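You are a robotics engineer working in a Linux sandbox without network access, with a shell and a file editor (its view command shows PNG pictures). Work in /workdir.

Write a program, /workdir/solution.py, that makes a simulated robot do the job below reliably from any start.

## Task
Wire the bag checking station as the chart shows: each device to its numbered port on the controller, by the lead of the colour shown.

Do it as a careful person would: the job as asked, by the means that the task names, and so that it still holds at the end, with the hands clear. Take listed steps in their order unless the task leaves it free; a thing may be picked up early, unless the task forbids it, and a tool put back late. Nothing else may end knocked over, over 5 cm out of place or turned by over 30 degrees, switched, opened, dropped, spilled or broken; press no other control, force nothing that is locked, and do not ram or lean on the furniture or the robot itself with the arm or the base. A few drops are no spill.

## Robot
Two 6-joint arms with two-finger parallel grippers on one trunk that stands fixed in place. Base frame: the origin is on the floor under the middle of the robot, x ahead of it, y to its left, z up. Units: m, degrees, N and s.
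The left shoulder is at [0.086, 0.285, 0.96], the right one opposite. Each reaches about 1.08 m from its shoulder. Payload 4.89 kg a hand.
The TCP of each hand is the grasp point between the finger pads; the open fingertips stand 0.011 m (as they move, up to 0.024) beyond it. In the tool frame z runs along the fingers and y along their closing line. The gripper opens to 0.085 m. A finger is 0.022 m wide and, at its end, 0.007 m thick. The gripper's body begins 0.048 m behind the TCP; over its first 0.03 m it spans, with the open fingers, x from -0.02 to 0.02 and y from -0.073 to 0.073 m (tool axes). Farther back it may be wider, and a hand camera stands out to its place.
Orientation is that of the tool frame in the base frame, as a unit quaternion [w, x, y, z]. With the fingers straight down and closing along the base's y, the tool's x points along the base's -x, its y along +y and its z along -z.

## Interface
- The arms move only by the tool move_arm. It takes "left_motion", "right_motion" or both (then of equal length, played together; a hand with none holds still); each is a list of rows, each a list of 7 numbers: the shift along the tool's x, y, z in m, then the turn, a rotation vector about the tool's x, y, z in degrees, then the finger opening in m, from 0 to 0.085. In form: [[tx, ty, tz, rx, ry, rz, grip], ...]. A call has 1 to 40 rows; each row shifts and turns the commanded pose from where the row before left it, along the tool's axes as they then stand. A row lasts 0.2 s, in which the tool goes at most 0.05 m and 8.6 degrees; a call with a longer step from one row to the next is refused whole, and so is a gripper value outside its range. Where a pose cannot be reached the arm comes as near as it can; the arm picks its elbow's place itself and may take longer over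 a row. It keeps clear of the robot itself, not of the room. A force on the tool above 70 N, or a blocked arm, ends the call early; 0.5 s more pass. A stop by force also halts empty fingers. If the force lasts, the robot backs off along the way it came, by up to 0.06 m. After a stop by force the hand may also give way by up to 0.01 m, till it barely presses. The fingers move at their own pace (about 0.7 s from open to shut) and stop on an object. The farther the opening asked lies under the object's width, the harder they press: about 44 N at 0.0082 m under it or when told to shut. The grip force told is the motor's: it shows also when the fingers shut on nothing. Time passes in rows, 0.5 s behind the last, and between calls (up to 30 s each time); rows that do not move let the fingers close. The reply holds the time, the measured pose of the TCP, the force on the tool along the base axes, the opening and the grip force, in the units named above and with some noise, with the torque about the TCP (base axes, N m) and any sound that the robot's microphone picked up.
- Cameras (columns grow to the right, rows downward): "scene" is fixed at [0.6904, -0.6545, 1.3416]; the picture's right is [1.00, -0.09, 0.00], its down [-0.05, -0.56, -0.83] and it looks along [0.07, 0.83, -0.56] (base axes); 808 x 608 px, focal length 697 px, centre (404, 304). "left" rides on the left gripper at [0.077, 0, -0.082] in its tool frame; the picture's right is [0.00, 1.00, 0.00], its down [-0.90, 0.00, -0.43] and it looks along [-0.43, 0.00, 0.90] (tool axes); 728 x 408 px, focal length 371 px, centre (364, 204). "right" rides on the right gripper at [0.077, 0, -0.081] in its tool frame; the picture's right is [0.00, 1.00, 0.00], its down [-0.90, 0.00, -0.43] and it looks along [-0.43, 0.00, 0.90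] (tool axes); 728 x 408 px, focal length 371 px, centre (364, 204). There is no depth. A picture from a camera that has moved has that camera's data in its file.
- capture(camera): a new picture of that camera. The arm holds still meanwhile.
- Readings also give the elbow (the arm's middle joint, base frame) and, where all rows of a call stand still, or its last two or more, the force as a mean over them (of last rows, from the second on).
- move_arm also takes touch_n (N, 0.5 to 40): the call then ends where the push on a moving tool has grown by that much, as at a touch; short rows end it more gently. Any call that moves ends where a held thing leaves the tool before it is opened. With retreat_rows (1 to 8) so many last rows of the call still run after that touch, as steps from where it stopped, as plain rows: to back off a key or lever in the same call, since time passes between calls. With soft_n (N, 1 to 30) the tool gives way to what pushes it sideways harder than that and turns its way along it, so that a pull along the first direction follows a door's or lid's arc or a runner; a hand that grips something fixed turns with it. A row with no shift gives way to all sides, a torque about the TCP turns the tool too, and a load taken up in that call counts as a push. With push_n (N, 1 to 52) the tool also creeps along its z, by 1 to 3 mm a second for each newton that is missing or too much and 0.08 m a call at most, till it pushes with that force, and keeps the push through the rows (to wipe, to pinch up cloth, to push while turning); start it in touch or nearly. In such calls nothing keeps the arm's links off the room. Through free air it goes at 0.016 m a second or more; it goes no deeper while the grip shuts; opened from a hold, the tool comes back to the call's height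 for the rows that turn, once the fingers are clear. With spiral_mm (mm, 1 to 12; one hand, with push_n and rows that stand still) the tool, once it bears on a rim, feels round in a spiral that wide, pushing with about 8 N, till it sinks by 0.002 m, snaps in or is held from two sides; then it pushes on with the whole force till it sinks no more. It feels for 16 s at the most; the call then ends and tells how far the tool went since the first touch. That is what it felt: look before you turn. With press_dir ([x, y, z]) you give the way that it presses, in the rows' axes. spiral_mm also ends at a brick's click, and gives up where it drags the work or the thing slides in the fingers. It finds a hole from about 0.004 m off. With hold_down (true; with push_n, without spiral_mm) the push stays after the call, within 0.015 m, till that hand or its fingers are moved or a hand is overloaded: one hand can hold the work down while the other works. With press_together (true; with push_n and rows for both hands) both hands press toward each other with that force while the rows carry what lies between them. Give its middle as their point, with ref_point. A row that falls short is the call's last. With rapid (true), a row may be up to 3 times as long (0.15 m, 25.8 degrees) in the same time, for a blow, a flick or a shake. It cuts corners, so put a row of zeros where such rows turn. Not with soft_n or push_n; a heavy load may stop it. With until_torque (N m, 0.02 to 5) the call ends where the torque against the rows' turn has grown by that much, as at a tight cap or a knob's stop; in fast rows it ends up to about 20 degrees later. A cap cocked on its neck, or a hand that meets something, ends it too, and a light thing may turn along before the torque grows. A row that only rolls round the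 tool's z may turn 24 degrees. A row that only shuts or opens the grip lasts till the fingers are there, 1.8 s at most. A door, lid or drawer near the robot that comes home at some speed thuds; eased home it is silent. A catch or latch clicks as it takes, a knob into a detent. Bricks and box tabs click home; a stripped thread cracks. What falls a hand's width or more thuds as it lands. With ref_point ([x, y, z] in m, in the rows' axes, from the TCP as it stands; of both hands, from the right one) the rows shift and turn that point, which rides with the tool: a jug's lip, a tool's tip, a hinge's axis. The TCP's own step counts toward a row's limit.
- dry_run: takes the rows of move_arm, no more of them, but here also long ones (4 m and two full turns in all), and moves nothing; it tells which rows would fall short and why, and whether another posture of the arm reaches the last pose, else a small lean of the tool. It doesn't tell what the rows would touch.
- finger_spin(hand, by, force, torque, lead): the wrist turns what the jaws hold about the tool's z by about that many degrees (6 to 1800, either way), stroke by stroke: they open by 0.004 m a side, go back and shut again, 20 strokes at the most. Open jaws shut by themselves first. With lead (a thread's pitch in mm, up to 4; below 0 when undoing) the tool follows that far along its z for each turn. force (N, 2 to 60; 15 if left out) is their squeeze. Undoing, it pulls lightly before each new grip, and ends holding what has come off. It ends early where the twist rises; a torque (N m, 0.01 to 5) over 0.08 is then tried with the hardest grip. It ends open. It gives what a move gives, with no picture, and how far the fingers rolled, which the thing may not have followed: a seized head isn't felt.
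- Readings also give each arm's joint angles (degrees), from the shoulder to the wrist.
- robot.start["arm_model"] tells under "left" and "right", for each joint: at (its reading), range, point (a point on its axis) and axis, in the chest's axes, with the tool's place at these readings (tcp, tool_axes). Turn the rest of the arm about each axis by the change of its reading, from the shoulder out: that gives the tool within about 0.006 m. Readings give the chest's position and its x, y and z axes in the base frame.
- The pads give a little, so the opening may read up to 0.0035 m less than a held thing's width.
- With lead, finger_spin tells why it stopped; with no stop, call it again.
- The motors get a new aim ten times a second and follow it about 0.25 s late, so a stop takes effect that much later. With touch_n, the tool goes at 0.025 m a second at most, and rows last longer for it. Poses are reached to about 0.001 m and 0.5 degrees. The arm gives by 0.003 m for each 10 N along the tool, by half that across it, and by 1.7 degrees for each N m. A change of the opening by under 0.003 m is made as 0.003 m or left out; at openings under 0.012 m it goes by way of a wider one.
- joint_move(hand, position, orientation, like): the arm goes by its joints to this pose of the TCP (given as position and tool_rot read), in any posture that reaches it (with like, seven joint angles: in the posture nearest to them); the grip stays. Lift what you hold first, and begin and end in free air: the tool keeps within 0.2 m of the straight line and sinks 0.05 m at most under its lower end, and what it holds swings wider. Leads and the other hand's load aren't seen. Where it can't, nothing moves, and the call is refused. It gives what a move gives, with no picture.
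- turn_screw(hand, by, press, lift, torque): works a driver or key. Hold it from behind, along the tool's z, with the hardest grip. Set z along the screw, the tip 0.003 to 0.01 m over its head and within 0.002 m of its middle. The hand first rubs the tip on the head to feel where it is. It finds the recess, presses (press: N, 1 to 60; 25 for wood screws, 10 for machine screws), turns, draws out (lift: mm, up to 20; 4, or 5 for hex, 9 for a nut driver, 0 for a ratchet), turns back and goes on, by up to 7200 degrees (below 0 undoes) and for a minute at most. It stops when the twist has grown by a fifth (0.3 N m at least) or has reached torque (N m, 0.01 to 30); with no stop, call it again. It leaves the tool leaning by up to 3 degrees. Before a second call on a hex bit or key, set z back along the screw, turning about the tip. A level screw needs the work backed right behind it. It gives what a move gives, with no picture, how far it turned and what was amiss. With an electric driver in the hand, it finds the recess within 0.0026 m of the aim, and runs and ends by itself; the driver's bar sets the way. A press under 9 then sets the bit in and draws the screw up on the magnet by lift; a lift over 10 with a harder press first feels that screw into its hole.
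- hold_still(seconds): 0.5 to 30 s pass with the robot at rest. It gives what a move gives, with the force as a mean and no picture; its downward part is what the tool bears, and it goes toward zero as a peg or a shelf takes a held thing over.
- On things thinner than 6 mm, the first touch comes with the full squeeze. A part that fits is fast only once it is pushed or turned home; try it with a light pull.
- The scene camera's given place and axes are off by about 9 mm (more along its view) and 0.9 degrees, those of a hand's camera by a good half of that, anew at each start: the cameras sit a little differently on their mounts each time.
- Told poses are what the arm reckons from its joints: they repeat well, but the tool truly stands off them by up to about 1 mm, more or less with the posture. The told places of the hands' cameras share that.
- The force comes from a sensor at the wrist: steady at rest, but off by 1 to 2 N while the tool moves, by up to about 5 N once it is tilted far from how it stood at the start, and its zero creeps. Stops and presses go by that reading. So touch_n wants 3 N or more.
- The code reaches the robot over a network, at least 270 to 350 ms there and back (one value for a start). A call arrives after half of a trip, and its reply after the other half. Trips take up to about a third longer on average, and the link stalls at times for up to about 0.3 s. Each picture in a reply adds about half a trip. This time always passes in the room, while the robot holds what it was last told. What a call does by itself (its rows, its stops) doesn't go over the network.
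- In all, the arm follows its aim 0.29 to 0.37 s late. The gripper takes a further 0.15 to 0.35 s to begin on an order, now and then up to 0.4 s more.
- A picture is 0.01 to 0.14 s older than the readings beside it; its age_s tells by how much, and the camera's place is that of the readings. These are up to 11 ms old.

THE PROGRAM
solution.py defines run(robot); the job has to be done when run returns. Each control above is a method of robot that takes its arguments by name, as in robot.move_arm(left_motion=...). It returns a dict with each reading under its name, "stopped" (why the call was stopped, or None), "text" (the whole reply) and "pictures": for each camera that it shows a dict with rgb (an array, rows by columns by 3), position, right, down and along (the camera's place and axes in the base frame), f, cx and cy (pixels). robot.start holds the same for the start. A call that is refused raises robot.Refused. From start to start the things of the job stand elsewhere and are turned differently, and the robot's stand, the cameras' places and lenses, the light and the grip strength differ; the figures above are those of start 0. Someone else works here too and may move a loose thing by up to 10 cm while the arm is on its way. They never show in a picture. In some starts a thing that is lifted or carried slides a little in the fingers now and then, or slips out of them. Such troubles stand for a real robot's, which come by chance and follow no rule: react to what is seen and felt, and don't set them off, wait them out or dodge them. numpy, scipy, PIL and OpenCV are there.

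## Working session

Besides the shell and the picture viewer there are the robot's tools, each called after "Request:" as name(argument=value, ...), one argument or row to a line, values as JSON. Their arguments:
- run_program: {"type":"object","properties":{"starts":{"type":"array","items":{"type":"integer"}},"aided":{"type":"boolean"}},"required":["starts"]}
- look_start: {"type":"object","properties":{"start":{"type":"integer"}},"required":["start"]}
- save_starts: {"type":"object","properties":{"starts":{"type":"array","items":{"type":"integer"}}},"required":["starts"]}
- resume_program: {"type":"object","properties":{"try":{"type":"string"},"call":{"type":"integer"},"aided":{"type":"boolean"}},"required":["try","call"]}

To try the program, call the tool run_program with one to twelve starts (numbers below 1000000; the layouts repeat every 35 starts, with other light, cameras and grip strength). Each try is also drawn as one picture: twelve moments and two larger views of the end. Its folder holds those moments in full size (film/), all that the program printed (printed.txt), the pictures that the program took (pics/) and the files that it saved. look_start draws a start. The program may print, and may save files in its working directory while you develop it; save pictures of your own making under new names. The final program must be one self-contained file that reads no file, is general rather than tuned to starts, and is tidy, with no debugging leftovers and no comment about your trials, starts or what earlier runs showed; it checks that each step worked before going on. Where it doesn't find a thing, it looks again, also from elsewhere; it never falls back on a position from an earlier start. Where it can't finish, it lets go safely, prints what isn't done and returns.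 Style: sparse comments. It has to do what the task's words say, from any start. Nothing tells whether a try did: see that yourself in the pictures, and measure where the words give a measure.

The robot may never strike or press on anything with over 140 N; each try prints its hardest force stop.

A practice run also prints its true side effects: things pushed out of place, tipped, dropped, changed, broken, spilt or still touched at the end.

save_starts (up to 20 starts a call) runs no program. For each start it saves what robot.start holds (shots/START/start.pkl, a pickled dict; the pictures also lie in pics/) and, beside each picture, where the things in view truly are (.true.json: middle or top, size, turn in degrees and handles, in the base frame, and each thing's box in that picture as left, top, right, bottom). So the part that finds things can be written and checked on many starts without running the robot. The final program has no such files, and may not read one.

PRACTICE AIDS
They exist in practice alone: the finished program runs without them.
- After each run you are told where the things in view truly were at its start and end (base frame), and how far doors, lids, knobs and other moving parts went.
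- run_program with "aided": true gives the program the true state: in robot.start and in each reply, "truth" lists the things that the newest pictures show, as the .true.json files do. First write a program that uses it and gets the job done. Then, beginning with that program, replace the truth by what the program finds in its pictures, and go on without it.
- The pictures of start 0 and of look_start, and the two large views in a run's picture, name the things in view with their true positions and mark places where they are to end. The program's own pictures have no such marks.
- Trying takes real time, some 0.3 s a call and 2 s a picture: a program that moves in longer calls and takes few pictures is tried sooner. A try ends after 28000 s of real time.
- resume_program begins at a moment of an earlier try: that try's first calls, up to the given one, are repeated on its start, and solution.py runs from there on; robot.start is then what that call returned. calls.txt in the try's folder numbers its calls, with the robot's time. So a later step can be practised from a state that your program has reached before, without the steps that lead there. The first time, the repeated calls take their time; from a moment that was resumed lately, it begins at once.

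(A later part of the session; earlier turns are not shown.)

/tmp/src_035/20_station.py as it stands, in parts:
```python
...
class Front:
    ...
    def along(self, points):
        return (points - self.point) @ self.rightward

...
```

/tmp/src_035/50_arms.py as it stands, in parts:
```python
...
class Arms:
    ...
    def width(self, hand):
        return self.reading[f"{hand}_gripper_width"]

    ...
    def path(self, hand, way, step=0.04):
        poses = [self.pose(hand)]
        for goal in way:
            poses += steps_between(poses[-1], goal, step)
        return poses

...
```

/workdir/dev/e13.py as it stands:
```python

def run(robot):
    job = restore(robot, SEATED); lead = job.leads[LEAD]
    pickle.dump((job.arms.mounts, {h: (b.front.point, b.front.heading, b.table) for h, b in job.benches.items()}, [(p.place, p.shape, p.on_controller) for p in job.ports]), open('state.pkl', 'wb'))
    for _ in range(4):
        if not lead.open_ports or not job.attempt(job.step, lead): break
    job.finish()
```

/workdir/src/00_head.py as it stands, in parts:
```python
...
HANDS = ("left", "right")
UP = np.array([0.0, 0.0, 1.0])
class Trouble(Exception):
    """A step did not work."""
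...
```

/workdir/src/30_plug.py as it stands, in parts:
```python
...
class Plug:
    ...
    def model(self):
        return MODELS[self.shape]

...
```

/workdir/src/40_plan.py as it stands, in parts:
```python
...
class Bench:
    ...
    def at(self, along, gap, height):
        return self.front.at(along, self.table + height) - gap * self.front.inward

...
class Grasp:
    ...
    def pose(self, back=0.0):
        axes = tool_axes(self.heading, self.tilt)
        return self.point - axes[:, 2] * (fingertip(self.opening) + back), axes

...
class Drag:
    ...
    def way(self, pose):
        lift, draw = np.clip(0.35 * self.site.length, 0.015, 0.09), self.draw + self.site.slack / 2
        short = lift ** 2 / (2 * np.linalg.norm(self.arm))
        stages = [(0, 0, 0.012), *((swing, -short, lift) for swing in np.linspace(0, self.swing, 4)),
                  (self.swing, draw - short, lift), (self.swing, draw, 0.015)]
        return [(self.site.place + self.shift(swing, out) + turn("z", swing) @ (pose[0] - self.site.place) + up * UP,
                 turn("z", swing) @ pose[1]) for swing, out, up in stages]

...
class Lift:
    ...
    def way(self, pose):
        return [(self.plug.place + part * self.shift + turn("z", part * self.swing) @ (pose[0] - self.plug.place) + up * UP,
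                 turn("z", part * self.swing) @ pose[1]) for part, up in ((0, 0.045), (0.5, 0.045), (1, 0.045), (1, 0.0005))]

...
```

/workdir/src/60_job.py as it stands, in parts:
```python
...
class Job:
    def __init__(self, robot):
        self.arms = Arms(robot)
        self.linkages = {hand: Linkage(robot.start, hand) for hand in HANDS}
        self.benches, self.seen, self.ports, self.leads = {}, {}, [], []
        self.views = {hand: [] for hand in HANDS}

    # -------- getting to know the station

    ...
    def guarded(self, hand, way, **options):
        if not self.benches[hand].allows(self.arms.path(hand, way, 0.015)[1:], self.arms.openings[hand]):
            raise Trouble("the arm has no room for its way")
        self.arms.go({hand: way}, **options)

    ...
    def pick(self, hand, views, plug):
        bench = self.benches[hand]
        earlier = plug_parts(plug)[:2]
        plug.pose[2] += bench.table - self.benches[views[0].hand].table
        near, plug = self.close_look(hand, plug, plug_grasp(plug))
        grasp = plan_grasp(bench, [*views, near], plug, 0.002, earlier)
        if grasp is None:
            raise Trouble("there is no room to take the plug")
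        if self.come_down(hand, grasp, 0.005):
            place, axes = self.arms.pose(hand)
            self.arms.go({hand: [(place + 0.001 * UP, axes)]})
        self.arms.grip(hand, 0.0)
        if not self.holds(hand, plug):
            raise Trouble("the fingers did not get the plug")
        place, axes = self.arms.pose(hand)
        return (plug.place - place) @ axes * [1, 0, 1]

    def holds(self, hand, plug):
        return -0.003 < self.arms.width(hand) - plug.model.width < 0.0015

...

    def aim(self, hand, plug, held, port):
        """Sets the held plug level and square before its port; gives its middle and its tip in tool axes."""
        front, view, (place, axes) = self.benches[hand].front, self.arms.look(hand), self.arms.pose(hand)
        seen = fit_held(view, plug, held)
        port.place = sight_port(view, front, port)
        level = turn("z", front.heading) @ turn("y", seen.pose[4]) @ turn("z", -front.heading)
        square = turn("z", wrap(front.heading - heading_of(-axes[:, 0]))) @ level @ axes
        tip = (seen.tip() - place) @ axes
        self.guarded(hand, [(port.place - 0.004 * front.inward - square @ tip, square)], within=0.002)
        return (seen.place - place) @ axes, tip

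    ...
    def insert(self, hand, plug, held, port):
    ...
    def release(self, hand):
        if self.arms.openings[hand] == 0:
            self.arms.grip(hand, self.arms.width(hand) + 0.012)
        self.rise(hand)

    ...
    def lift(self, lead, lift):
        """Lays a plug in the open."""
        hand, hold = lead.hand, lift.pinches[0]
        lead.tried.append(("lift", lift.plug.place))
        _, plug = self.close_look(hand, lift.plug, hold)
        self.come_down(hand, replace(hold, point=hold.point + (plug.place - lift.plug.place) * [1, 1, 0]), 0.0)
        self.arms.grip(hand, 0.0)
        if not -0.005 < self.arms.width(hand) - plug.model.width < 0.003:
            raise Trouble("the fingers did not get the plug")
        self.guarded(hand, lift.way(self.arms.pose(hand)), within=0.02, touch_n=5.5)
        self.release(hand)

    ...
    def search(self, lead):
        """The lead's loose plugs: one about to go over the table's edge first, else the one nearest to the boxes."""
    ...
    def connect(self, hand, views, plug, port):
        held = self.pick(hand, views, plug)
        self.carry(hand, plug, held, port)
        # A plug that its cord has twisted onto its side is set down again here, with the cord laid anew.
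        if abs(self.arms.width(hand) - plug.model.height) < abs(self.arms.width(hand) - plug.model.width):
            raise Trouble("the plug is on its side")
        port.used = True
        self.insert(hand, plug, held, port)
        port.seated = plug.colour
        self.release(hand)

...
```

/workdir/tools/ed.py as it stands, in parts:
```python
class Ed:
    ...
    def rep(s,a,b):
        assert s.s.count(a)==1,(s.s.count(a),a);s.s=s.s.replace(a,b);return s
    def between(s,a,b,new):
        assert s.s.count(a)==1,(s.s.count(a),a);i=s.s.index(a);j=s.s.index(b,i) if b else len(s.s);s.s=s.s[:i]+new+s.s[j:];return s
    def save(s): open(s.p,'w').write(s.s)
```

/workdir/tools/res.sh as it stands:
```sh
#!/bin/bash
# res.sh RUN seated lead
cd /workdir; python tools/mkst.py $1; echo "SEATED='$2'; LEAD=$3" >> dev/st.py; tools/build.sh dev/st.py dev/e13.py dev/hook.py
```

View /workdir/view/a.png

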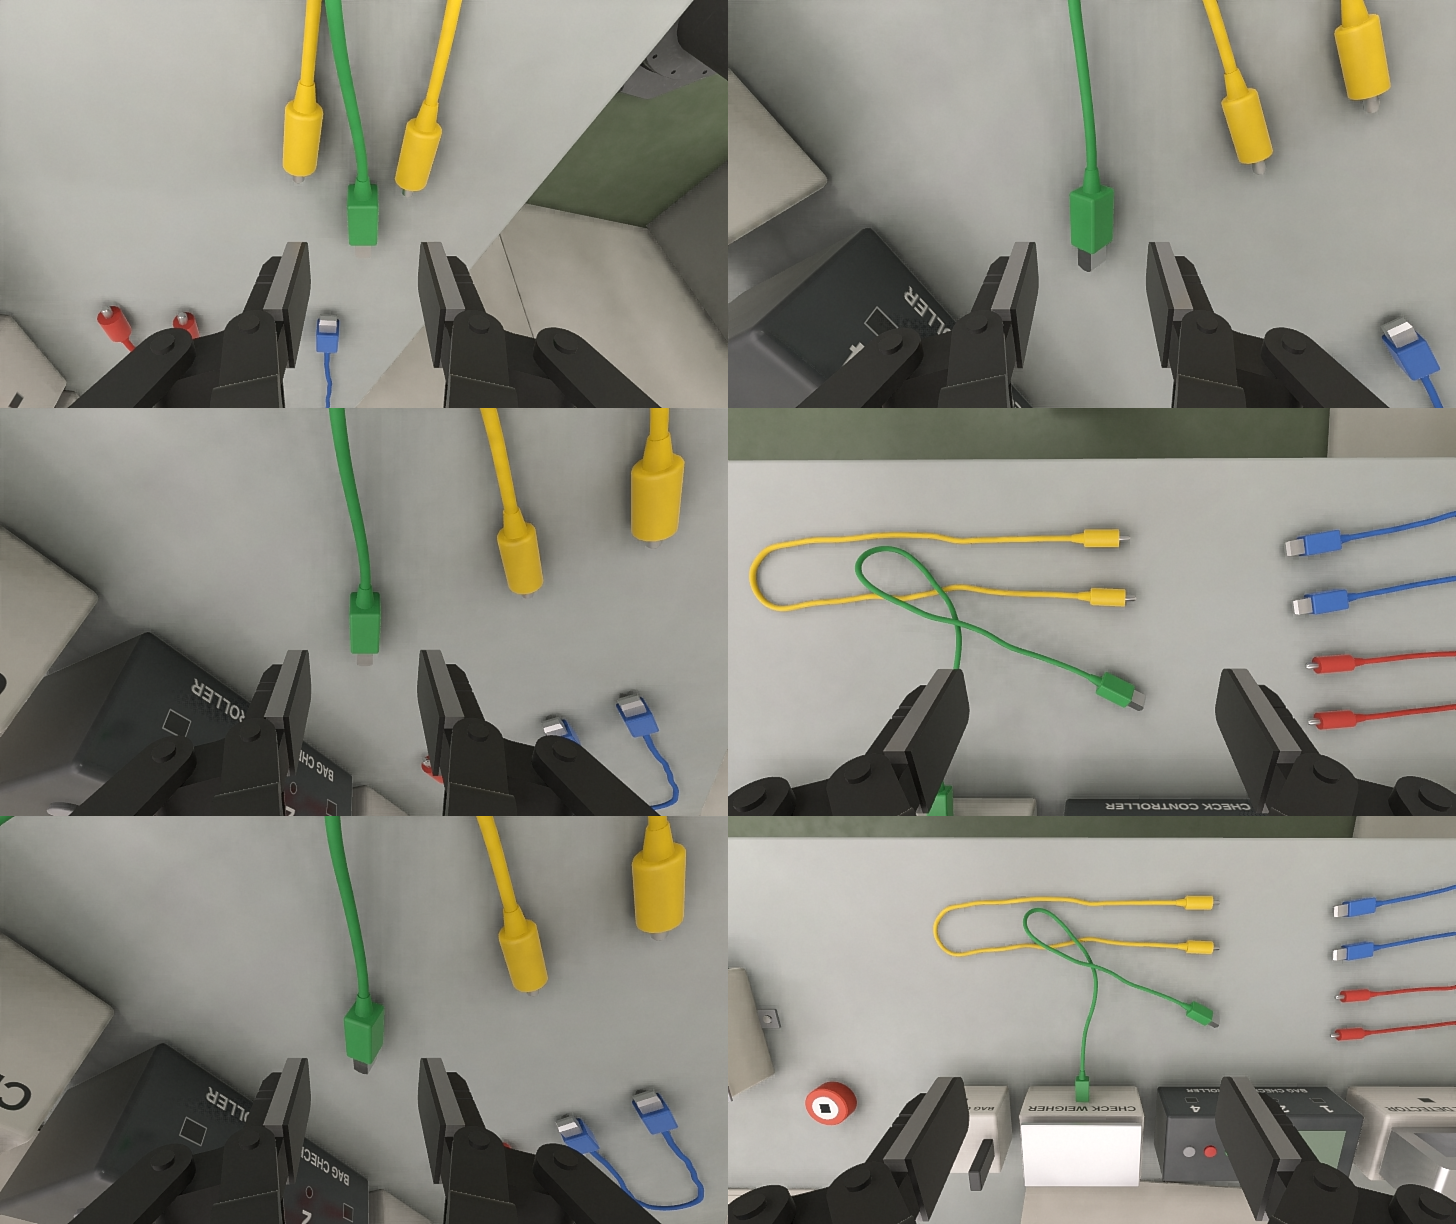

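```bash
cd /workdir && python - <<'E'
import sys; sys.path.insert(0,'tools')
from ed import Ed
e=Ed('src/60_job.py')
e.rep("""        self.views = {hand: [] for hand in HANDS}
""","""        self.views = {hand: [] for hand in HANDS}
        self.lean = 60
""")
e.rep("""        # A plug that its cord has twisted onto its side is set down again here, with the cord laid anew.
        if abs(self.arms.width(hand) - plug.model.height) < abs(self.arms.width(hand) - plug.model.width):
            raise Trouble("the plug is on its side")
""","""        if abs(self.arms.width(hand) - plug.model.height) < abs(self.arms.width(hand) - plug.model.width):
            return self.roll_over(hand, plug, held)
""")
e.rep("""    def aim(self, hand, plug, held, port):
""","""    def roll_over(self, hand, plug, held):
        \"\"\"Lays a plug that was taken on its side down leaning, so that it tips flat; next time the other way.\"\"\"
        bench, (place, axes) = self.benches[hand], self.arms.pose(hand)
        middle = bench.at(bench.front.along(place), 0.12, 0.028)
        leaning = Rotation.from_rotvec(self.lean * bench.front.inward, degrees=True).as_matrix() @ axes
        self.lean *= -1
        self.guarded(hand, [(middle - axes @ held + 0.01 * UP, axes), (middle - leaning @ held, leaning)], touch_n=9)
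        self.release(hand)

    def aim(self, hand, plug, held, port):
""")
e.save()
E
tools/res.sh 041_start201 6 3; sed -n 1,200p src/40_plan.py
```

```text
1914 solution.py

# ---------------------------------------------------------------- planning

TILT = 20.0
# How far behind the front each tier of the station begins, and its height.
TIERS = ((0.0, 0.09), (0.008, 0.145), (0.022, 0.17))
# The free room to the left and to the right of the outermost ports, and before the boxes.
WALL_ROOM, SIDE_ROOM, TABLE_DEPTH = 0.17, 0.25, 0.28


@cache
def hand_points(opening):
    """Points all over the hand, in tool axes."""
    parts = finger_parts(opening) + [box_corners((-0.038, 0.038), (-0.03, 0.03), (-0.07, -0.15)),
                                     box_corners((-0.02, 0.02), (-0.045, 0.045), (-0.07, -0.15)),
                                     box_corners((-0.062, -0.03), (-0.022, 0.022), (-0.076, -0.125)),
                                     box_corners((0.055, 0.1), (-0.03, 0.03), (-0.065, -0.115))]
    points = np.vstack([np.linspace(a, b, 6) for part in parts for a, b in combinations(part, 2)])
    return points[np.unique(np.round(points / 0.004), axis=0, return_index=True)[1]]


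class Linkage:
    """An arm's joints, to tell beforehand how it would stand."""

    def __init__(self, start, hand):
        model, chest, axes = start["arm_model"][hand], np.array(start["chest position"]), np.array(start["chest axes"])
        real = np.ptp(model["range"], axis=1) > 0
        self.home, self.range = np.radians(model["at"])[real], np.radians(model["range"])[real]
        self.points, self.axes = chest + np.array(model["point"])[real] @ axes, np.array(model["axis"])[real] @ axes
        self.tool = chest + np.array(model["tcp"]) @ axes, (np.array(model["tool_axes"]) @ axes).T

    def stand(self, angles):
        turned, shift, points, axes = np.eye(3), np.zeros(3), [], []
        for angle, point, axis in zip(angles - self.home, self.points, self.axes):
            points.append(turned @ point + shift)
            axes.append(turned @ axis)
            turned = turned @ cv2.Rodrigues(axis * angle)[0]
            shift = points[-1] - turned @ point
        return np.array(points), np.array(axes), (turned @ self.tool[0] + shift, turned @ self.tool[1])

    def solve(self, pose, angles, margin=0.12):
        """The joint angles for a pose, sought from the given ones; None where it is out of reach."""
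        for _ in range(25):
            points, axes, (place, tool) = self.stand(angles)
            miss = np.r_[pose[0] - place, cv2.Rodrigues(pose[1] @ tool.T)[0].ravel()]
            if np.linalg.norm(miss) < 0.002:
                return angles if np.all((angles > self.range[:, 0] + margin) & (angles < self.range[:, 1] - margin)) else None
            slopes = np.c_[np.cross(axes, place - points), axes]
            step = slopes @ np.linalg.solve(slopes.T @ slopes + 1e-4 * np.eye(6), miss)
            angles = angles + step * min(1.0, 0.35 / np.abs(step).max())
        return None


@dataclass
class Bench:
    """The station as one hand knows it."""
    front: Front
    table: float
    ports: list
    arm: Linkage

    def at(self, along, gap, height):
        return self.front.at(along, self.table + height) - gap * self.front.inward

    def above(self, pose):
        """The pose raised to where the hand can pass over everything on the table."""
        return self.at(self.front.along(pose[0]), max(self.front.gap(pose[0]), 0.07), max(pose[0][2] - self.table, 0.17)), pose[1]

    def at_edge(self, plug):
        return self.front.gap(plug.place) > TABLE_DEPTH - 0.025

    def from_wall(self, points):
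        return self.front.along(points).min() - self.front.along(self.ports[0].place) + WALL_ROOM

    def room(self, pose, opening):
        """How far the hand in this pose stays from the boxes, the plugs in them and what stands beside them."""
        points = pose[0] + hand_points(round(opening, 3)) @ pose[1].T
        along, gap, height = self.front.along(points), self.front.gap(points), points[:, 2] - self.table
        blocks = [(gap + back, height - top) for back, top in TIERS]
        blocks.append((self.front.along(self.ports[-1].place) + SIDE_ROOM - along, height - 0.2))
        blocks += [(np.hypot(along - self.front.along(port.place), points[:, 2] - port.place[2]) - 0.009, gap - 0.035)
                   for port in self.ports if port.seated]
        return min(np.linalg.norm(np.maximum(blocks, 0), axis=1).min(), self.from_wall(points))

    def allows(self, poses, opening, spare=0.0):
        """Whether hand and arm get through these poses with this much to spare."""
        if min(self.room(pose, opening) for pose in poses) <= spare:
            return False
        angles = self.arm.home
        for pose in poses:
            angles = self.arm.solve(pose, angles) if spare else self.arm.solve(pose, angles, margin=-0.03)
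            if angles is None or self.from_wall(self.arm.stand(angles)[0]) < 0.045 + spare:
                return False
        return True

    def serves(self, port):
        """Whether the arm reaches the port with some bend left in it."""
        return self.arm.solve(Grasp(port.place + 0.015 * self.front.inward, self.front.heading, TILT, 0.016).pose(), self.arm.home) is not None

    def seat(self, port, colour):
        """The plug as it sits when it is home."""
        middle = self.front.at(self.front.along(port.place), port.place[2]) - self.front.inward * MODELS[port.shape].length / 2
        return Plug(colour, port.shape, np.r_[middle, self.front.heading, 0, 0])


class Clutter:
    """Tells where leads may be, leaving out the given pieces of the own one and what is thinner than thickness."""

    def __init__(self, views, place, own=None, left_out=(), colours=HUES, margin=0.0015, thickness=0.0):
        self.maps, self.level = [], place[2] + 0.005
        for view in views:
            scale = magnification(view, place)
            masks = {colour: cv2.morphologyEx(colour_mask(view, colour), cv2.MORPH_OPEN, disc(thickness / 2 * scale)) for colour in HUES}
            skipped, grown = cover(view, left_out, 0.002 * scale), disc(margin * scale)
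            leads = np.max([mask * (colour in colours) & ~(skipped * (colour == own)) for colour, mask in masks.items()], 0)
            self.maps.append((view, cv2.dilate(leads, grown), view.clear() & ~cv2.dilate(np.max(list(masks.values()), 0), grown)))

    def taken(self, points):
        """Low points may be hidden by the own lead; higher ones have to show a lead in every view."""
        shown, ruled_out = np.zeros((2, len(points)), bool)
        for view, leads, bare in self.maps:
            pixels = view.pixels(points)
            on = sample(leads, pixels) > 0.5
            shown |= on
            ruled_out |= np.where(points[:, 2] > self.level, ~on & (sample(view.clear(), pixels) > 0.5), sample(bare, pixels) > 0.5)
        return shown & ~ruled_out

    def footprint(self, bench, place):
        """What is taken round a place, as a search tree on the table's plane."""
        grid = box_corners(np.arange(-0.2, 0.2, 0.004), np.arange(-0.2, 0.2, 0.004), np.arange(0.002, 0.04, 0.005))
        grid += place * [1, 1, 0] + bench.table * UP
        grid = grid[bench.front.gap(grid) > 0]
        return cKDTree(grid[self.taken(grid), :2])


@dataclass
class Grasp:
    """point is where the middle between the fingertips goes."""
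    point: np.ndarray
    heading: float
    tilt: float
    opening: float
    crowding: float = 0.0

    def pose(self, back=0.0):
        axes = tool_axes(self.heading, self.tilt)
        return self.point - axes[:, 2] * (fingertip(self.opening) + back), axes

    def fits(self, bench, spare):
        return bench.allows([bench.above(self.pose(0.05)), self.pose(0.05), self.pose()], self.opening, spare)

    def swept(self, left, right):
        """Points that the fingers pass as they come down and shut on a thing reaching this far to each side."""
        outer = self.opening / 2 + 0.007
        across = np.r_[np.arange(-outer, -right, 0.0015), np.arange(outer, left, -0.0015)]
        local = box_corners(np.linspace(-0.011, 0.011, 9), across, np.arange(0, -0.045, -0.002))
        return self.point + local @ self.pose()[1].T


def plug_grasp(plug, play=0.008, shift=0.0):
    """A hold from which the plug can be pushed in, with this play on each side of it."""
    return Grasp(plug.place + turn("z", plug.heading) @ [-0.002, shift, -0.002], plug.heading, TILT, plug.model.width + 2 * play)


def plan_grasp(bench, views, plug, spare, earlier=()):
    """The least crowded way to take the plug for pushing it in, if there is a free one."""
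    clutter, half = Clutter(views, plug.place, plug.colour, [*plug_parts(plug)[:2], *earlier]), plug.model.width / 2
    over = box_corners(np.arange(-0.012, 0.027, 0.002), (-0.002, 0.002), (0.006, 0.009, 0.012))
    under = box_corners(np.arange(-0.013, 0.01, 0.001), (-half - 0.001, -half, half, half + 0.001), (-0.005, -0.003))
    grasps = []
    for play, shift in ((0.008, 0), (0.006, 0), (0.006, 0.003), (0.006, -0.003), (0.004, 0), (0.004, 0.0015), (0.004, -0.0015)):
        grasp = plug_grasp(plug, play, shift)
        passed = [grasp.swept(half - shift + 0.002, half + shift + 0.002), plug.points(over), plug.points(under)]
        grasp.crowding = clutter.taken(np.vstack(passed)).sum()
        if grasp.crowding <= 20 and grasp.fits(bench, spare):
            grasps.append(grasp)
    return min(grasps, key=lambda grasp: max(grasp.crowding, 3), default=None)


def plug_holds(bench, views, plug):
    """Ways to lift the plug just to lay it elsewhere; the fingertips stay above any cord beside it."""
    parts, half = plug_parts(plug)[:2], plug.model.width / 2
    cords, plugs = (Clutter(views, plug.place, plug.colour, parts, thickness=thickness) for thickness in (0.0, 0.01))
    holds = []
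    for about, tilt, along in product((0, 180), (0.0, 15.0, 30.0, 45.0), (0.0, 0.008, -0.008)):
        heading, middle = wrap(plug.heading + about), plug.points([along, 0, 0]) * [1, 1, 0]
        point = middle + 0.006 * (tilt > 0) * toward(heading) + (bench.table + 0.0015 + 0.011 * np.sin(np.radians(tilt))) * UP
        hold = Grasp(point, heading, tilt, plug.model.width + 0.009)
        if hold.fits(bench, 0.003):
            raised = tilt < 20 and cords.taken(hold.swept(half + 0.001, half + 0.001)).sum() > 20
            hold.point += 0.0027 * raised * UP
            swept = hold.swept(half + 0.002, half + 0.002)
            over = plug.points(box_corners(along + np.arange(-0.011, 0.0111, 0.001), (-0.002, 0, 0.002), (0.007, 0.01)))
            hold.crowding = (cords.taken(swept[swept[:, 2] > bench.table + 0.009 * raised]).sum() + 5 * plugs.taken(swept).sum()
                             + 5 * cords.taken(over).sum() + tilt ** 2 / 20 + 2000 * abs(along) + abs(heading) / 6)
            holds.append(hold)
    return sorted(holds, key=lambda hold: hold.crowding)


def trace_cord(view, views, colour, start, heading, table):
```

Request:
resume_program(
  try="041_start201",
  call=77,
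)

```text
start 201: the program ran to its end; ended at 275 s after 59 calls; force stops 0; side effects: none; picture: runs/045_start201/film.png
truly, at the start (base frame, m): blue lead middle [0.665, 0.343, 0.743]; blue plug middle [0.665, 0.206, 0.747], turned -170.0 degrees; blue plug middle [0.713, 0.214, 0.747], turned -170.0 degrees; yellow lead middle [0.712, -0.125, 0.743]; yellow plug middle [0.662, 0.032, 0.747], turned 9.0 degrees; yellow plug middle [0.709, 0.04, 0.747], turned 9.0 degrees; red lead middle [0.774, 0.39, 0.743]; red plug middle [0.764, 0.225, 0.747], turned -175.0 degrees; red plug middle [0.812, 0.229, 0.747], turned -175.0 degrees; green lead middle [0.818, -0.014, 0.743]; green plug middle [0.764, 0.112, 0.747], turned 13.0 degrees; green plug middle [0.811, 0.123, 0.747], turned 13.0 degrees
truly, at the end (base frame, m): blue lead middle [0.665, 0.343, 0.743]; blue plug middle [0.665, 0.206, 0.747], turned -170.0 degrees; blue plug middle [0.713, 0.214, 0.747], turned -170.0 degrees; yellow lead middle [0.685, -0.13, 0.743]; yellow plug middle [0.662, 0.031, 0.747], turned 2.0 degrees; yellow plug middle [0.708, 0.036, 0.747], turned -3.0 degrees; red lead middle [0.774, 0.39, 0.743]; red plug middle [0.764, 0.225, 0.747], turned -175.0 degrees; red plug middle [0.812, 0.229, 0.747], turned -175.0 degrees; green lead middle [0.734, -0.083, 0.761]; green plug middle [0.872, -0.095, 0.778], turned -90.0 degrees; green plug middle [0.755, 0.062, 0.751], turned -18.0 degrees
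green lead: the fingers did not get the plug
green lead: the fingers did not get the plug
green lead: the fingers did not get the plug
Not done: the blue lead is not home in the controller's port 1
Not done: the blue lead is not home in its device
Not done: the yellow lead is not home in the controller's port 2
Not done: the yellow lead is not home in its device
Not done: the red lead is not home in the controller's port 3
Not done: the red lead is not home in its device
Not done: the green lead is not home in the controller's port 4
Not done: the green lead is not home in its device
```

```bash
cd /workdir && cat runs/045*/trace.txt | cut -c1-200; python - <<'E'
from PIL import Image
import glob
fs=sorted(glob.glob('runs/045_start201/pics/*_right.png'))
print(len(fs),[f[-13:-10] for f in fs])
sel=[fs[i] for i in (7,11,15,5)]
W=Image.new('RGB',(728*2,408*2))
for k,f in enumerate(sel): W.paste(Image.open(f).convert('RGB'),((k//2)*728,(k%2)*408))
W.save('view/a.png')
E
```

```text
  0 STEP green
  6   find_plugs  -> g(0.6744,0.0722,0.7469 h105 p1 r3 f0.79) 
  6   plan_grasp  -> G(0.675,0.070 h105 t20 w0.032 c0) 
  6 CONNECT right g(0.6744,0.0722,0.7469 h105 p1 r3 f0.79) P(0.0358,0.7763)
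  8   look_again  -> g(0.6743,0.0731,0.7468 h104 p3 r-3 f0.88) 
  8   plan_grasp  -> G(0.675,0.071 h104 t20 w0.032 c0) 
 10   feel  -> True [0.6771 0.0621 0.7698] F[-1.8, 0.0, -3.9]
 10   come_down  -> True 
 12   grip right 0.0000 -> None (0.0141, 27.4)
 15   grip right 0.0261 -> None (0.0261, 0.1)
 16 STEP green
 22   find_plugs  -> g(0.7548,0.0607,0.7470 h73 p3 r19 f0.79) 
 22   plan_grasp  -> G(0.754,0.059 h73 t20 w0.032 c0) 
 22 CONNECT right g(0.7548,0.0607,0.7470 h73 p3 r19 f0.79) P(0.0358,0.7763)
 24   look_again  -> g(0.7558,0.0635,0.7472 h72 p2 r33 f0.84) 
 24   plan_grasp  -> G(0.755,0.062 h72 t20 w0.032 c0) 
 26   feel  -> True [0.7535 0.0548 0.7661] F[-1.5, -0.7, -2.4]
 26   come_down  -> True 
 28   grip right 0.0000 -> None (0.0213, 28.3)
 28   !! pick the fingers did not get the plug
 29   grip right 0.0333 -> None (0.0336, 0.0)
 30 STEP green
 36   find_plugs  -> g(0.7558,0.0603,0.7470 h72 p3 r19 f0.80) 
 36   plan_grasp  -> G(0.755,0.058 h72 t20 w0.032 c0) 
 36 CONNECT right g(0.7558,0.0603,0.7470 h72 p3 r19 f0.80) P(0.0358,0.7763)
 38   look_again  -> g(0.7564,0.0628,0.7472 h70 p2 r33 f0.84) 
 38   plan_grasp  -> G(0.756,0.061 h70 t20 w0.032 c0) 
 40   feel  -> True [0.7529 0.0538 0.766 ] F[-1.6, 0.0, -2.8]
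 40   come_down  -> True 
 42   grip right 0.0000 -> None (0.0213, 27.7)
 42   !! pick the fingers did not get the plug
 43   grip right 0.0333 -> None (0.0336, 0.0)
 44 STEP green
 50   find_plugs  -> g(0.7553,0.0600,0.7469 h72 p3 r19 f0.79) 
 50   best  -> L(G(0.755,0.060 h72 t0 w0.025 c12) swing2 draw0 -> g(0.7703,0.0750,0.7469 h73 p0 r0 f0.00)) 
 52   look_again  -> g(0.7555,0.0609,0.7472 h71 p4 r32 f0.89) 
 54   feel  -> False [0.7552 0.0607 0.7654] F[0.0, 0.1, -0.2]
 54   come_down  -> False 
 55   grip right 0.0000 -> None (0.0213, 27.9)
 55   !! lift the fingers did not get the plug
 56   grip right 0.0333 -> None (0.0336, 0.0)
 59 END t 274.5 cpu 2.9
16 ['101', '103', '106', '108', '121', '123', '125', '127', '137', '139', '141', '144', '153', '155', '157', '160']
```

View /workdir/view/a.png

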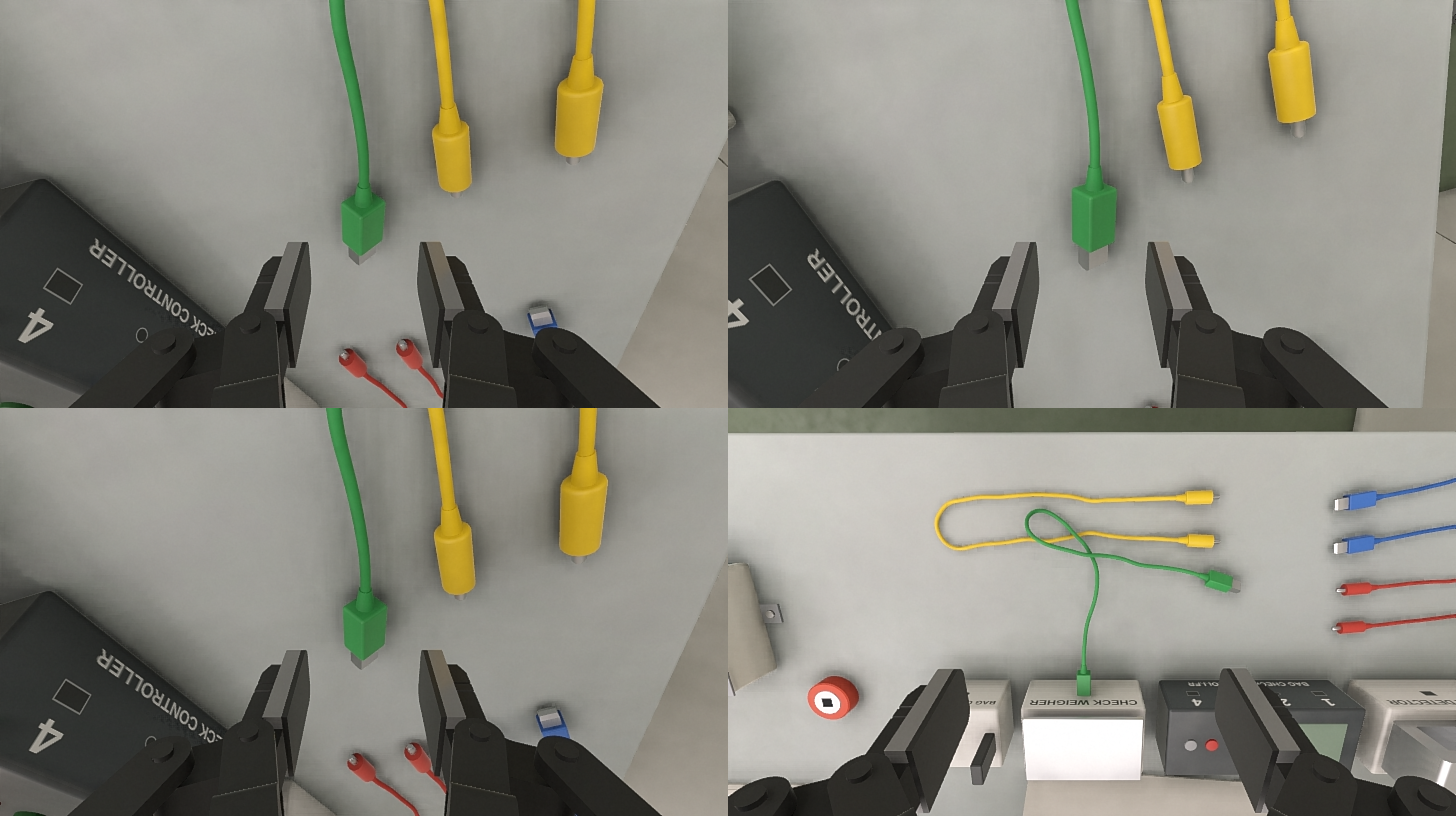

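```bash
cd /workdir && sed -n 200,430p src/40_plan.py
```

```text
def trace_cord(view, views, colour, start, heading, table):
    """Points along a cord in one view, 5 mm apart; at a fork it keeps to what lies on the table."""
    maps = {each: cv2.GaussianBlur(evidence(each, colour), (0, 0), 1.0) for each in views}
    points, unseen = [view.on_plane(view.pixels(start), UP * (table + 0.002), UP)], 0
    bends = np.arange(-48.0, 49.0, 4.0)
    ways = np.array([toward(bend) for bend in bends])
    while len(points) < 160 and unseen < 5:
        ahead = points[-1] + np.multiply.outer([0.003, 0.005, 0.007, 0.009, 0.012], ways @ turn("z", heading).T)
        levels = {each: sample(maps[each], each.pixels(ahead)) for each in views}
        lying = 0.6 * levels[view] + 0.4 * np.min(list(levels.values()), 0)
        best = np.argmax(ndimage.gaussian_filter1d(lying.mean(0), 1.5) - 0.15 * (bends / 48) ** 2)
        if levels[view][:, best].mean() < -0.2:
            break
        unseen = unseen + 1 if levels[view][1, best] < 0.1 else 0
        heading += bends[best]
        points.append(ahead[1, best])
    return np.array(points[:len(points) - unseen])


def cord_pieces(cord):
    return [point + box_corners(*[(-0.003, 0.003)] * 3) for point in cord]


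@dataclass
class Site:
    """A place on a cord: how much cord runs to the plug, how much of that is slack, and the ways to pinch it."""
    place: np.ndarray
    length: float
    slack: float
    pinches: list
    cost: float


def cord_sites(bench, views, lead, cord):
    """Where the cord lies on the table and can be pinched."""
    sites = []
    for k in range(4, len(cord) - 2, 2):
        stretch, tries = cord[k - 2:k + 3], lead.tries("drag", cord[k], 0.02)
        if tries > 1 or bench.front.gap(cord[k]) > TABLE_DEPTH - 0.015 or any(
                sample(evidence(view, lead.colour), view.pixels(stretch)).mean() < -0.1 for view in views):
            continue
        along, pinches = heading_of(stretch[-1] - stretch[0]), []
        for tilt, heading in product((0.0, 15.0, 30.0), sorted((along, wrap(along + 180)), key=abs)):
            point = cord[k] + 0.0075 * (tilt > 0) * toward(heading) + (0.011 * np.sin(np.radians(tilt)) - 0.0015) * UP
            pinch = Grasp(point, heading, tilt, 0.016)
            if bench.room(pinch.pose(), pinch.opening) > 0.006:
                pinches.append(pinch)
        if pinches:
            clutter = Clutter(views, cord[k], lead.colour, cord_pieces(cord[max(0, k - 8):k + 9]), margin=0.001)
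            crowding = clutter.taken(pinches[0].swept(0.003, 0.003)).sum()
            slack = 0.005 * k - np.linalg.norm(cord[k] - cord[0])
            cost = 0.005 * k + 2 * slack + 0.004 * min(crowding, 200) + 0.3 * tries + 0.001 * pinches[0].tilt
            sites.append(Site(cord[k], 0.005 * k, slack, pinches, cost))
    chosen = []
    for site in sorted(sites, key=lambda site: site.cost):
        if len(chosen) < 4 and all(abs(site.length - other.length) > 0.025 for other in chosen):
            site.pinches = [pinch for pinch in site.pinches if pinch.fits(bench, 0.005)]
            chosen += [site] * bool(site.pinches)
    return chosen


@dataclass
class Drag:
    """The pinched cord is lifted, swung round its plug and drawn away from it."""
    plug: Plug
    site: Site
    swing: float
    draw: float
    pinches: list

    @property
    def arm(self):
        return (self.site.place - self.plug.place) * [1, 1, 0]

    def shift(self, swing, draw):
        return turn("z", swing) @ self.arm * (1 + draw / np.linalg.norm(self.arm)) - self.arm

    def end(self):
        return self.site.place + self.shift(self.swing, self.draw + self.site.slack / 2)

    def way(self, pose):
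        lift, draw = np.clip(0.35 * self.site.length, 0.015, 0.09), self.draw + self.site.slack / 2
        short = lift ** 2 / (2 * np.linalg.norm(self.arm))
        stages = [(0, 0, 0.012), *((swing, -short, lift) for swing in np.linspace(0, self.swing, 4)),
                  (self.swing, draw - short, lift), (self.swing, draw, 0.015)]
        return [(self.site.place + self.shift(swing, out) + turn("z", swing) @ (pose[0] - self.site.place) + up * UP,
                 turn("z", swing) @ pose[1]) for swing, out, up in stages]

    def landed(self, part=1.0):
        """The plug afterwards, if it makes this part of the turn."""
        way = turn("z", self.swing) @ self.arm / np.linalg.norm(self.arm)
        trailing = wrap(heading_of(-self.arm) - self.plug.heading) * min(1.0, self.site.length / 0.15)
        heading = wrap(self.plug.heading + part * (self.swing + trailing))
        return Plug(self.plug.colour, self.plug.shape, np.r_[self.plug.place + self.draw * way, heading, 0, 0])


@dataclass
class Lift:
    """The plug itself is lifted and laid down elsewhere."""
    plug: Plug
    shift: np.ndarray
    swing: float
    pinches: list

    def way(self, pose):
        return [(self.plug.place + part * self.shift + turn("z", part * self.swing) @ (pose[0] - self.plug.place) + up * UP,
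                 turn("z", part * self.swing) @ pose[1]) for part, up in ((0, 0.045), (0.5, 0.045), (1, 0.045), (1, 0.0005))]

    def landed(self, part=1.0):
        """The plug afterwards, if its cord lets it keep this part of the move."""
        heading = wrap(self.plug.heading + part * self.swing)
        return Plug(self.plug.colour, self.plug.shape, np.r_[self.plug.place + part * self.shift, heading, 0, 0])


def overhang(bench, views, colour):
    """Where a cord runs over the table's edge, if one does."""
    rim = bench.at(np.arange(*(bench.front.along(bench.ports[k].place) + beyond for k, beyond in ((0, -0.1), (-1, 0.15))), 0.001),
                   TABLE_DEPTH + 0.012, 0.002)
    levels = ndimage.gaussian_filter1d(sum(sample(colour_mask(view, colour), view.pixels(rim)) for view in views), 3.0)
    return rim[np.argmax(levels)] if levels.max() > 0.3 else None


def hanging_pinch(views, colour, rim):
    """A pinch square to the hanging cord, close behind its plug."""
    grid = rim + np.moveaxis(np.mgrid[-0.14:0.02:0.002, -0.14:0.14:0.002, -0.38:0.04:0.003], 0, -1)
    shown = np.all([sample(cv2.dilate(colour_mask(view, colour), disc(1)), view.pixels(grid)) > 0.5 for view in views], 0)
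    if shown.sum() < 30:
        raise Trouble("nothing was seen to hang from the table")
    pieces = ndimage.label(ndimage.maximum_filter(shown, 5))[0] * shown
    cord = grid[pieces == np.argmax(np.bincount(pieces[shown]))]
    reach = np.linalg.norm(cord - rim, axis=1)
    length = max(0.85 * reach.max() - 0.04, min(reach.max(), 0.03))
    middle, higher = (cord[np.argsort(np.abs(reach - each))[:60]].mean(0) for each in (length, length - 0.05))
    way = (higher - middle) / max(np.linalg.norm(higher - middle), 1e-6)
    heading, tilt = heading_of(way * [1, 1 - way[2] ** 2, 0] + [0.4, 0, 0]), np.clip(np.degrees(np.arcsin(way[2])), 0, 45)
    return Grasp(middle + 0.015 * tool_axes(heading, tilt)[:, 2], heading, tilt, 0.05)


def haul_way(bench, views, lead, pinch):
    """Takes a hanging plug up and lays it in the open, pointing toward its port."""
    front, (start, axes) = bench.front, pinch.pose()
    goal, other = (front.along(port.place) for port in sorted(lead.ports, key=lambda port: bool(port.seated)))
    heading, middle = front.heading + 100 * np.sign(goal - other), bench.at((goal + other) / 2, 0.15, 0.0)
    taken = Clutter(views, middle, colours=set(HUES) - {lead.colour}).footprint(bench, middle)

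    def cost(spot):
        plug = spot - np.outer((0.02, 0.04, 0.06), toward(heading))
        return 0.2 * abs(front.gap(spot) - 0.12) - min(0.03, taken.query(plug[:, :2])[0].min())

    spots = [bench.at(along, gap, 0.015) for along in np.linspace(goal, other, 21)[3:13] for gap in (0.09, 0.12, 0.15, 0.18)]
    for spot in sorted(spots, key=cost):
        way = [(bench.at(front.along(start), TABLE_DEPTH + 0.07, start[2] - bench.table), axes),
               (bench.at(front.along(start), TABLE_DEPTH + 0.07, 0.13), tool_axes(pinch.heading, pinch.tilt / 2)),
               Grasp(spot + 0.08 * UP, heading, 0, 0).pose(), Grasp(spot, heading, 0, 0).pose()]
        if bench.allows(way, 0.02, 0.003):
            return way
    raise DeadEnd("there is no room to lay the hanging plug")


class Remedies:
    """The ways to get a plug that cannot be taken as it lies into the open, each with a cost."""

    def __init__(self, bench, views, lead, plug):
        self.bench, self.views, self.lead, self.plug = bench, views, lead, plug
        boot = plug.points([-plug.model.length / 2 - 0.011, 0, 0])
        self.cord = max((trace_cord(view, views, plug.colour, boot, plug.heading + 180, bench.table) for view in views), key=len)
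        self.near_edge = np.clip((bench.front.gap(self.cord).max() - TABLE_DEPTH + 0.06) / 0.04, 0, 1)
        wired, parts = {port.seated for port in bench.ports} - {plug.colour}, plug_parts(plug) + cord_pieces(self.cord[:24])
        self.wired, self.others, self.own, self.plugs = (
            Clutter(views, plug.place, plug.colour, parts, colours, thickness=thickness).footprint(bench, plug.place)
            for colours, thickness in ((wired, 0.0), (set(HUES) - {plug.colour}, 0.0), ([plug.colour], 0.0), (HUES, 0.01)))

    def overdrawn(self, place, goal, length):
        """Whether a place this far along the cord cannot go to the goal because the lead's other end is plugged in."""
        sure = max(self.lead.span + 0.05, 0.005 * len(self.cord) - 0.05) - length
        return any(port.seated and np.linalg.norm(goal - port.place) > max(sure, np.linalg.norm(place - port.place))
                   for port in self.lead.ports)

    def landing(self, landed, floppy):
        line = landed.points(np.outer((-0.025, -0.012, 0, 0.012, 0.026), [1, 0, 0]))[:, :2]
        others, own = (max(0.0, 1 - tree.query(line)[0].min() / 0.03) for tree in (self.others, self.own))
        return ((0.6 - 0.3 * floppy) * others + 0.6 * (1 - floppy) * own + 0.004 * max(0.0, abs(landed.heading) - 100)
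                + 8 * max(0.0, self.bench.front.gap(landed.place) - TABLE_DEPTH + 0.06) + 12 * max(0.0, 0.03 - self.room(landed)))

    def room(self, landed):
        return self.bench.room(plug_grasp(landed).pose(), 0.032)

    def drags(self):
        for site, swing, draw in product(cord_sites(self.bench, self.views, self.lead, self.cord),
                                         np.arange(-90, 91, 15.0), (0.03, 0.05, 0.07, 0.09, 0.12)):
            drag = Drag(self.plug, site, swing, draw, site.pinches)
            end, landed, floppy = drag.end(), drag.landed(), min(1.0, site.length / 0.2)
            if self.bench.front.gap(end) < TABLE_DEPTH + 0.01 and not self.overdrawn(site.place, end, site.length):
                passed = [self.cord[:round(site.length / 0.005)], np.linspace(self.plug.place, landed.place, 25),
                          np.linspace(site.place, end, 25)]
                snags = sum(self.wired.query(line[:, :2])[0].min() < 0.004 for line in passed)
                yield (0.2 + site.cost + 0.2 * snags + 0.5 * np.linalg.norm(end - site.place) + self.landing(landed, floppy)
                       + self.near_edge * (0.1 + 3 * draw) + 0.003 * floppy * max(0.0, abs(swing) - 45)
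                       + 12 * max(0.0, 0.015 - self.room(drag.landed(1 - 0.6 * floppy)))), drag

    def lifts(self):
        plug = self.plug
        tries, nearby = (self.lead.tries("lift", plug.place, within) for within in (0.01, 0.06))
        holds = plug_holds(self.bench, self.views, plug) if tries < 3 else []
        holds = holds[2 * tries:] or holds
        holds = [hold for hold in holds if hold.crowding < holds[0].crowding + 30]
        tail = self.cord[20] if len(self.cord) > 20 else plug.points([-0.125, 0, 0])
        steps = np.arange(-0.12, 0.121, 0.015)
        for x, y, swing in product(steps, steps, (-40, 0, 40)) if holds else ():
            shift = np.array([x, y, 0.0])
            lift = Lift(plug, shift, wrap(heading_of(plug.place + shift - tail) - plug.heading) + swing, holds)
            backward = np.linalg.norm(plug.place - tail) - np.linalg.norm(plug.place + shift - tail)
            if (0.02 * min(1 + nearby, 4) < np.hypot(x, y) < 0.15 and self.bench.front.gap(plug.place + shift) > 0.05
                    and not self.overdrawn(plug.place, plug.place + shift, 0.0)):
                buries = self.plugs.query(np.linspace(tail, plug.place + shift, 20)[8:, :2])[0].min() < 0.008
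                yield (0.0015 * holds[0].crowding + 0.2 * tries + 0.1 * nearby + np.hypot(x, y) + 3 * max(0.0, backward)
                       + 0.002 * abs(swing) + 0.0005 * abs(lift.swing) + 0.2 * buries + self.landing(lift.landed(), 0.0)), lift

    def best(self, takers):
        """The cheapest remedy that the arm has room for, with one pinch; after it one of the takers should get the plug."""
        least, best = np.inf, None
        parts = (1.0, 0.5) if self.lead.tries("lift", self.plug.place, 0.12) > 1 else (1.0,)
        for cost, remedy in sorted([*self.drags(), *self.lifts()], key=lambda item: item[0]):
            for part in parts:
                if cost < least and not any(plug_grasp(remedy.landed(part)).fits(taker, 0.006) for taker in takers):
                    cost += 0.4 * part
            for pinch in remedy.pinches:
                if cost < least and self.bench.allows(remedy.way(pinch.pose()), pinch.opening, 0.003):
                    least, best = cost, replace(remedy, pinches=[pinch])
        return best
```

```bash
cd /workdir && cat > tools/t_cross.py <<'E'
import glob,re,sys
import numpy as np
P=re.compile(r'(\w)\(([-\d.]+),([-\d.]+),([-\d.]+) h(-?\d+)')
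def tw(h): return np.array([np.cos(np.radians(h)),np.sin(np.radians(h))])
def side(a,b): return np.sign((b[:2]-a[:2])@(tw(a[2]+90)+tw(b[2]+90)))
for f in sorted(glob.glob('runs/0[2-9]*/trace.txt')):
    if not any(k in f for k in sys.argv[1:]): continue
    L=open(f).read().split('\n');ps=[];out=[]
    for l in L:
        if 'find_plugs' in l: ps=[(m[0],np.array([float(m[1]),float(m[2]),float(m[4])])) for m in P.findall(l)]
        m=re.search(r'best  -> ([LD])\(.*?G\(([-\d.]+),([-\d.]+).* -> (.*)',l)
        if m and len(ps)==2 and int(l.split()[0])>46:
            g=np.array([float(m[2]),float(m[3])]);q=P.search(m[4]);land=np.array([float(q[2]),float(q[3]),float(q[5])])
            i=int(np.argmin([np.linalg.norm(p[1][:2]-g) for p in ps])) if m[1]=='L' else 0
            a,b=ps[i][1],ps[1-i][1]
            out.append(f"{m[1]}{ps[0][0]}{'X' if side(a,b)!=side(land,b) else '-'}")
        m=re.search(r'grip \w+ 0.0000 -> None \((0.0139|0.014|0.0141|0.02\d*),',l)
        if m and ps and ps[0][0] in 'gb': out.append('ROLL'+ps[0][0]+m[1])
    s=f.split('/')[1]
    if out: print(s,int(s.split('start')[1])%35,' '.join(out))
E
python tools/t_cross.py 026_ 029_ 030_ 035_ 036_ 037_ 038_ 041_
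```

```text
026_start101 31 LrX Dr- Dr- Dr- DrX Dr- Dr- Dr- Dr- Ly-
026_start102 32 Dg- Lr- Lr- Dr- DrX Db-
026_start70 0 Dg- DgX Lr- LrX Lr- Dy- Dy- Dy- Dy-
026_start74 4 Dg- Dr- Lb- Ly-
026_start76 6 Dg- Dr- LrX Lb- Lb-
026_start84 14 Dg- Lr-
026_start85 15 Dg- Dg- ROLLg0.0139 DrX Lb- Ly-
026_start89 19 LrX Lr- Db-
026_start92 22 DrX
026_start94 24 LgX
026_start97 27 Dr- Dg-
026_start99 29 Dg- Dr- Ly-
029_start144 4 Dr- Lb- Dg-
029_start171 31 LrX Ly- Ly- LyX
030_start140 0 Dy- Ly- Lr- Lr- Lb-
030_start142 2 Dr- Dg- DgX Lg- Lg- Lg- Lg-
030_start154 14 Lr- Dg- Dg- Dg- DgX
030_start155 15 Dg- DrX Lb-
030_start159 19 Dr- Lr- Db-
030_start162 22 DrX
030_start164 24 LgX
030_start165 25 Lr- Lb-
030_start167 27 Dg- Dr- DbX
030_start169 29 Lr- Dr- Dg- DgX
030_start172 32 Lr- Lg- Dg-
030_start173 33 Dg- Dr- Db-
035_start190 15 Dg- DrX Lb- DbX
035_start207 32 Lr- Lr- Lb- Lb- Dg-
036_start176 1 Dg- Lb-
036_start178 3 Dg- LrX
037_start180 5 Dr- DbX Dg- Ly-
037_start181 6 Dr- LrX Lr- Lb- Lg- Dg-
037_start182 7 Dr-
037_start183 8 LrX Dr- Lr- Lg- Lg-
037_start184 9 Dr- Lg-
037_start185 10 Lg- Dg- DgX Dr-
037_start186 11 Dg- Ly- LbX DbX
037_start187 12 Dg-
037_start188 13 Dr- Dg- Ly-
037_start191 16 LrX Lb- LgX
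037_start192 17 Dg- LrX Dr- Lb-
037_start193 18 Ly- Dr- Db- LgX
038_start195 20 Dr- Db- LgX
038_start196 21 Dg- LrX
038_start198 23 DrX Lr- DrX Lr- Db- Lb-
038_start203 28 Lr- Dr-
038_start205 30 DrX Lb- Dg- Ly- Ly- DyX
038_start210 0 Dy- Dy- Lr- Lr- Lb-
038_start214 4 Dr- Lb- Dg-
038_start224 14 Dy- Ly- Lr- Dr- Lb-
038_start225 15 Dg- Dr- Lb-
041_start201 26 LgX ROLLg0.0141 Lb-
041_start209 34 Dr- Dg-
041_start212 2 Dr- Dg- LgX DgX Lg- Lg- Lg-
```

```bash
cd /workdir && python - <<'E'
import sys; sys.path.insert(0,'tools')
from ed import Ed
e=Ed('src/60_job.py')
e.rep("        self.lean = 60\n","")
e.rep("""        if abs(self.arms.width(hand) - plug.model.height) < abs(self.arms.width(hand) - plug.model.width):
            return self.roll_over(hand, plug, held)
""","")
e.between("    def roll_over(self, hand, plug, held):","    def aim(self, hand, plug, held, port):","")
e.rep("""        if not self.holds(hand, plug):
            raise Trouble("the fingers did not get the plug")
        place, axes = self.arms.pose(hand)
""","""        if not self.holds(hand, plug) or self.arms.width(hand) < plug.model.width - 0.0013:
            raise Trouble("the fingers did not get the plug by its sides")
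        place, axes = self.arms.pose(hand)
""")
e.rep("-0.005 < self.arms.width(hand) - plug.model.width < 0.003","-0.005 < self.arms.width(hand) - plug.model.width < 0.006")
e.save()
E
sed -i 's/range(4)/range(14)/' dev/e13.py; tools/res.sh 041_start201 6 3
```

```text
1902 solution.py
```

Request:
resume_program(
  try="041_start201",
  call=77,
)

```text
start 201: the program ran to its end; ended at 536 s after 192 calls; force stops 0; side effects: none; picture: runs/046_start201/film.png
truly, at the start (base frame, m): blue lead middle [0.665, 0.343, 0.743]; blue plug middle [0.665, 0.206, 0.747], turned -170.0 degrees; blue plug middle [0.713, 0.214, 0.747], turned -170.0 degrees; yellow lead middle [0.712, -0.125, 0.743]; yellow plug middle [0.662, 0.032, 0.747], turned 9.0 degrees; yellow plug middle [0.709, 0.04, 0.747], turned 9.0 degrees; red lead middle [0.774, 0.39, 0.743]; red plug middle [0.764, 0.225, 0.747], turned -175.0 degrees; red plug middle [0.812, 0.229, 0.747], turned -175.0 degrees; green lead middle [0.818, -0.014, 0.743]; green plug middle [0.764, 0.112, 0.747], turned 13.0 degrees; green plug middle [0.811, 0.123, 0.747], turned 13.0 degrees
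truly, at the end (base frame, m): blue lead middle [0.665, 0.343, 0.743]; blue plug middle [0.665, 0.206, 0.747], turned -170.0 degrees; blue plug middle [0.713, 0.214, 0.747], turned -170.0 degrees; yellow lead middle [0.683, -0.13, 0.743]; yellow plug middle [0.66, 0.031, 0.747], turned -6.0 degrees; yellow plug middle [0.708, 0.036, 0.747], turned -1.0 degrees; red lead middle [0.774, 0.39, 0.743]; red plug middle [0.764, 0.225, 0.747], turned -175.0 degrees; red plug middle [0.812, 0.229, 0.747], turned -175.0 degrees; green lead middle [0.754, -0.037, 0.766]; green plug middle [0.872, -0.095, 0.778], turned -90.0 degrees; green plug middle [0.872, 0.035, 0.778], turned -90.0 degrees
green lead: the fingers did not get the plug by its sides
green lead: the fingers did not get the plug by its sides
green lead: the fingers did not get the plug by its sides
green lead: the fingers did not get the plug by its sides
green lead: the fingers did not get the plug by its sides
green lead: the fingers did not get the plug by its sides
green lead: the fingers did not get the plug by its sides
green lead: the fingers did not get the plug by its sides
Not done: the blue lead is not home in the controller's port 1
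Not done: the blue lead is not home in its device
Not done: the yellow lead is not home in the controller's port 2
Not done: the yellow lead is not home in its device
Not done: the red lead is not home in the controller's port 3
Not done: the red lead is not home in its device
Not done: the green lead is not home in the controller's port 4
Not done: the green lead is not home in its device
```

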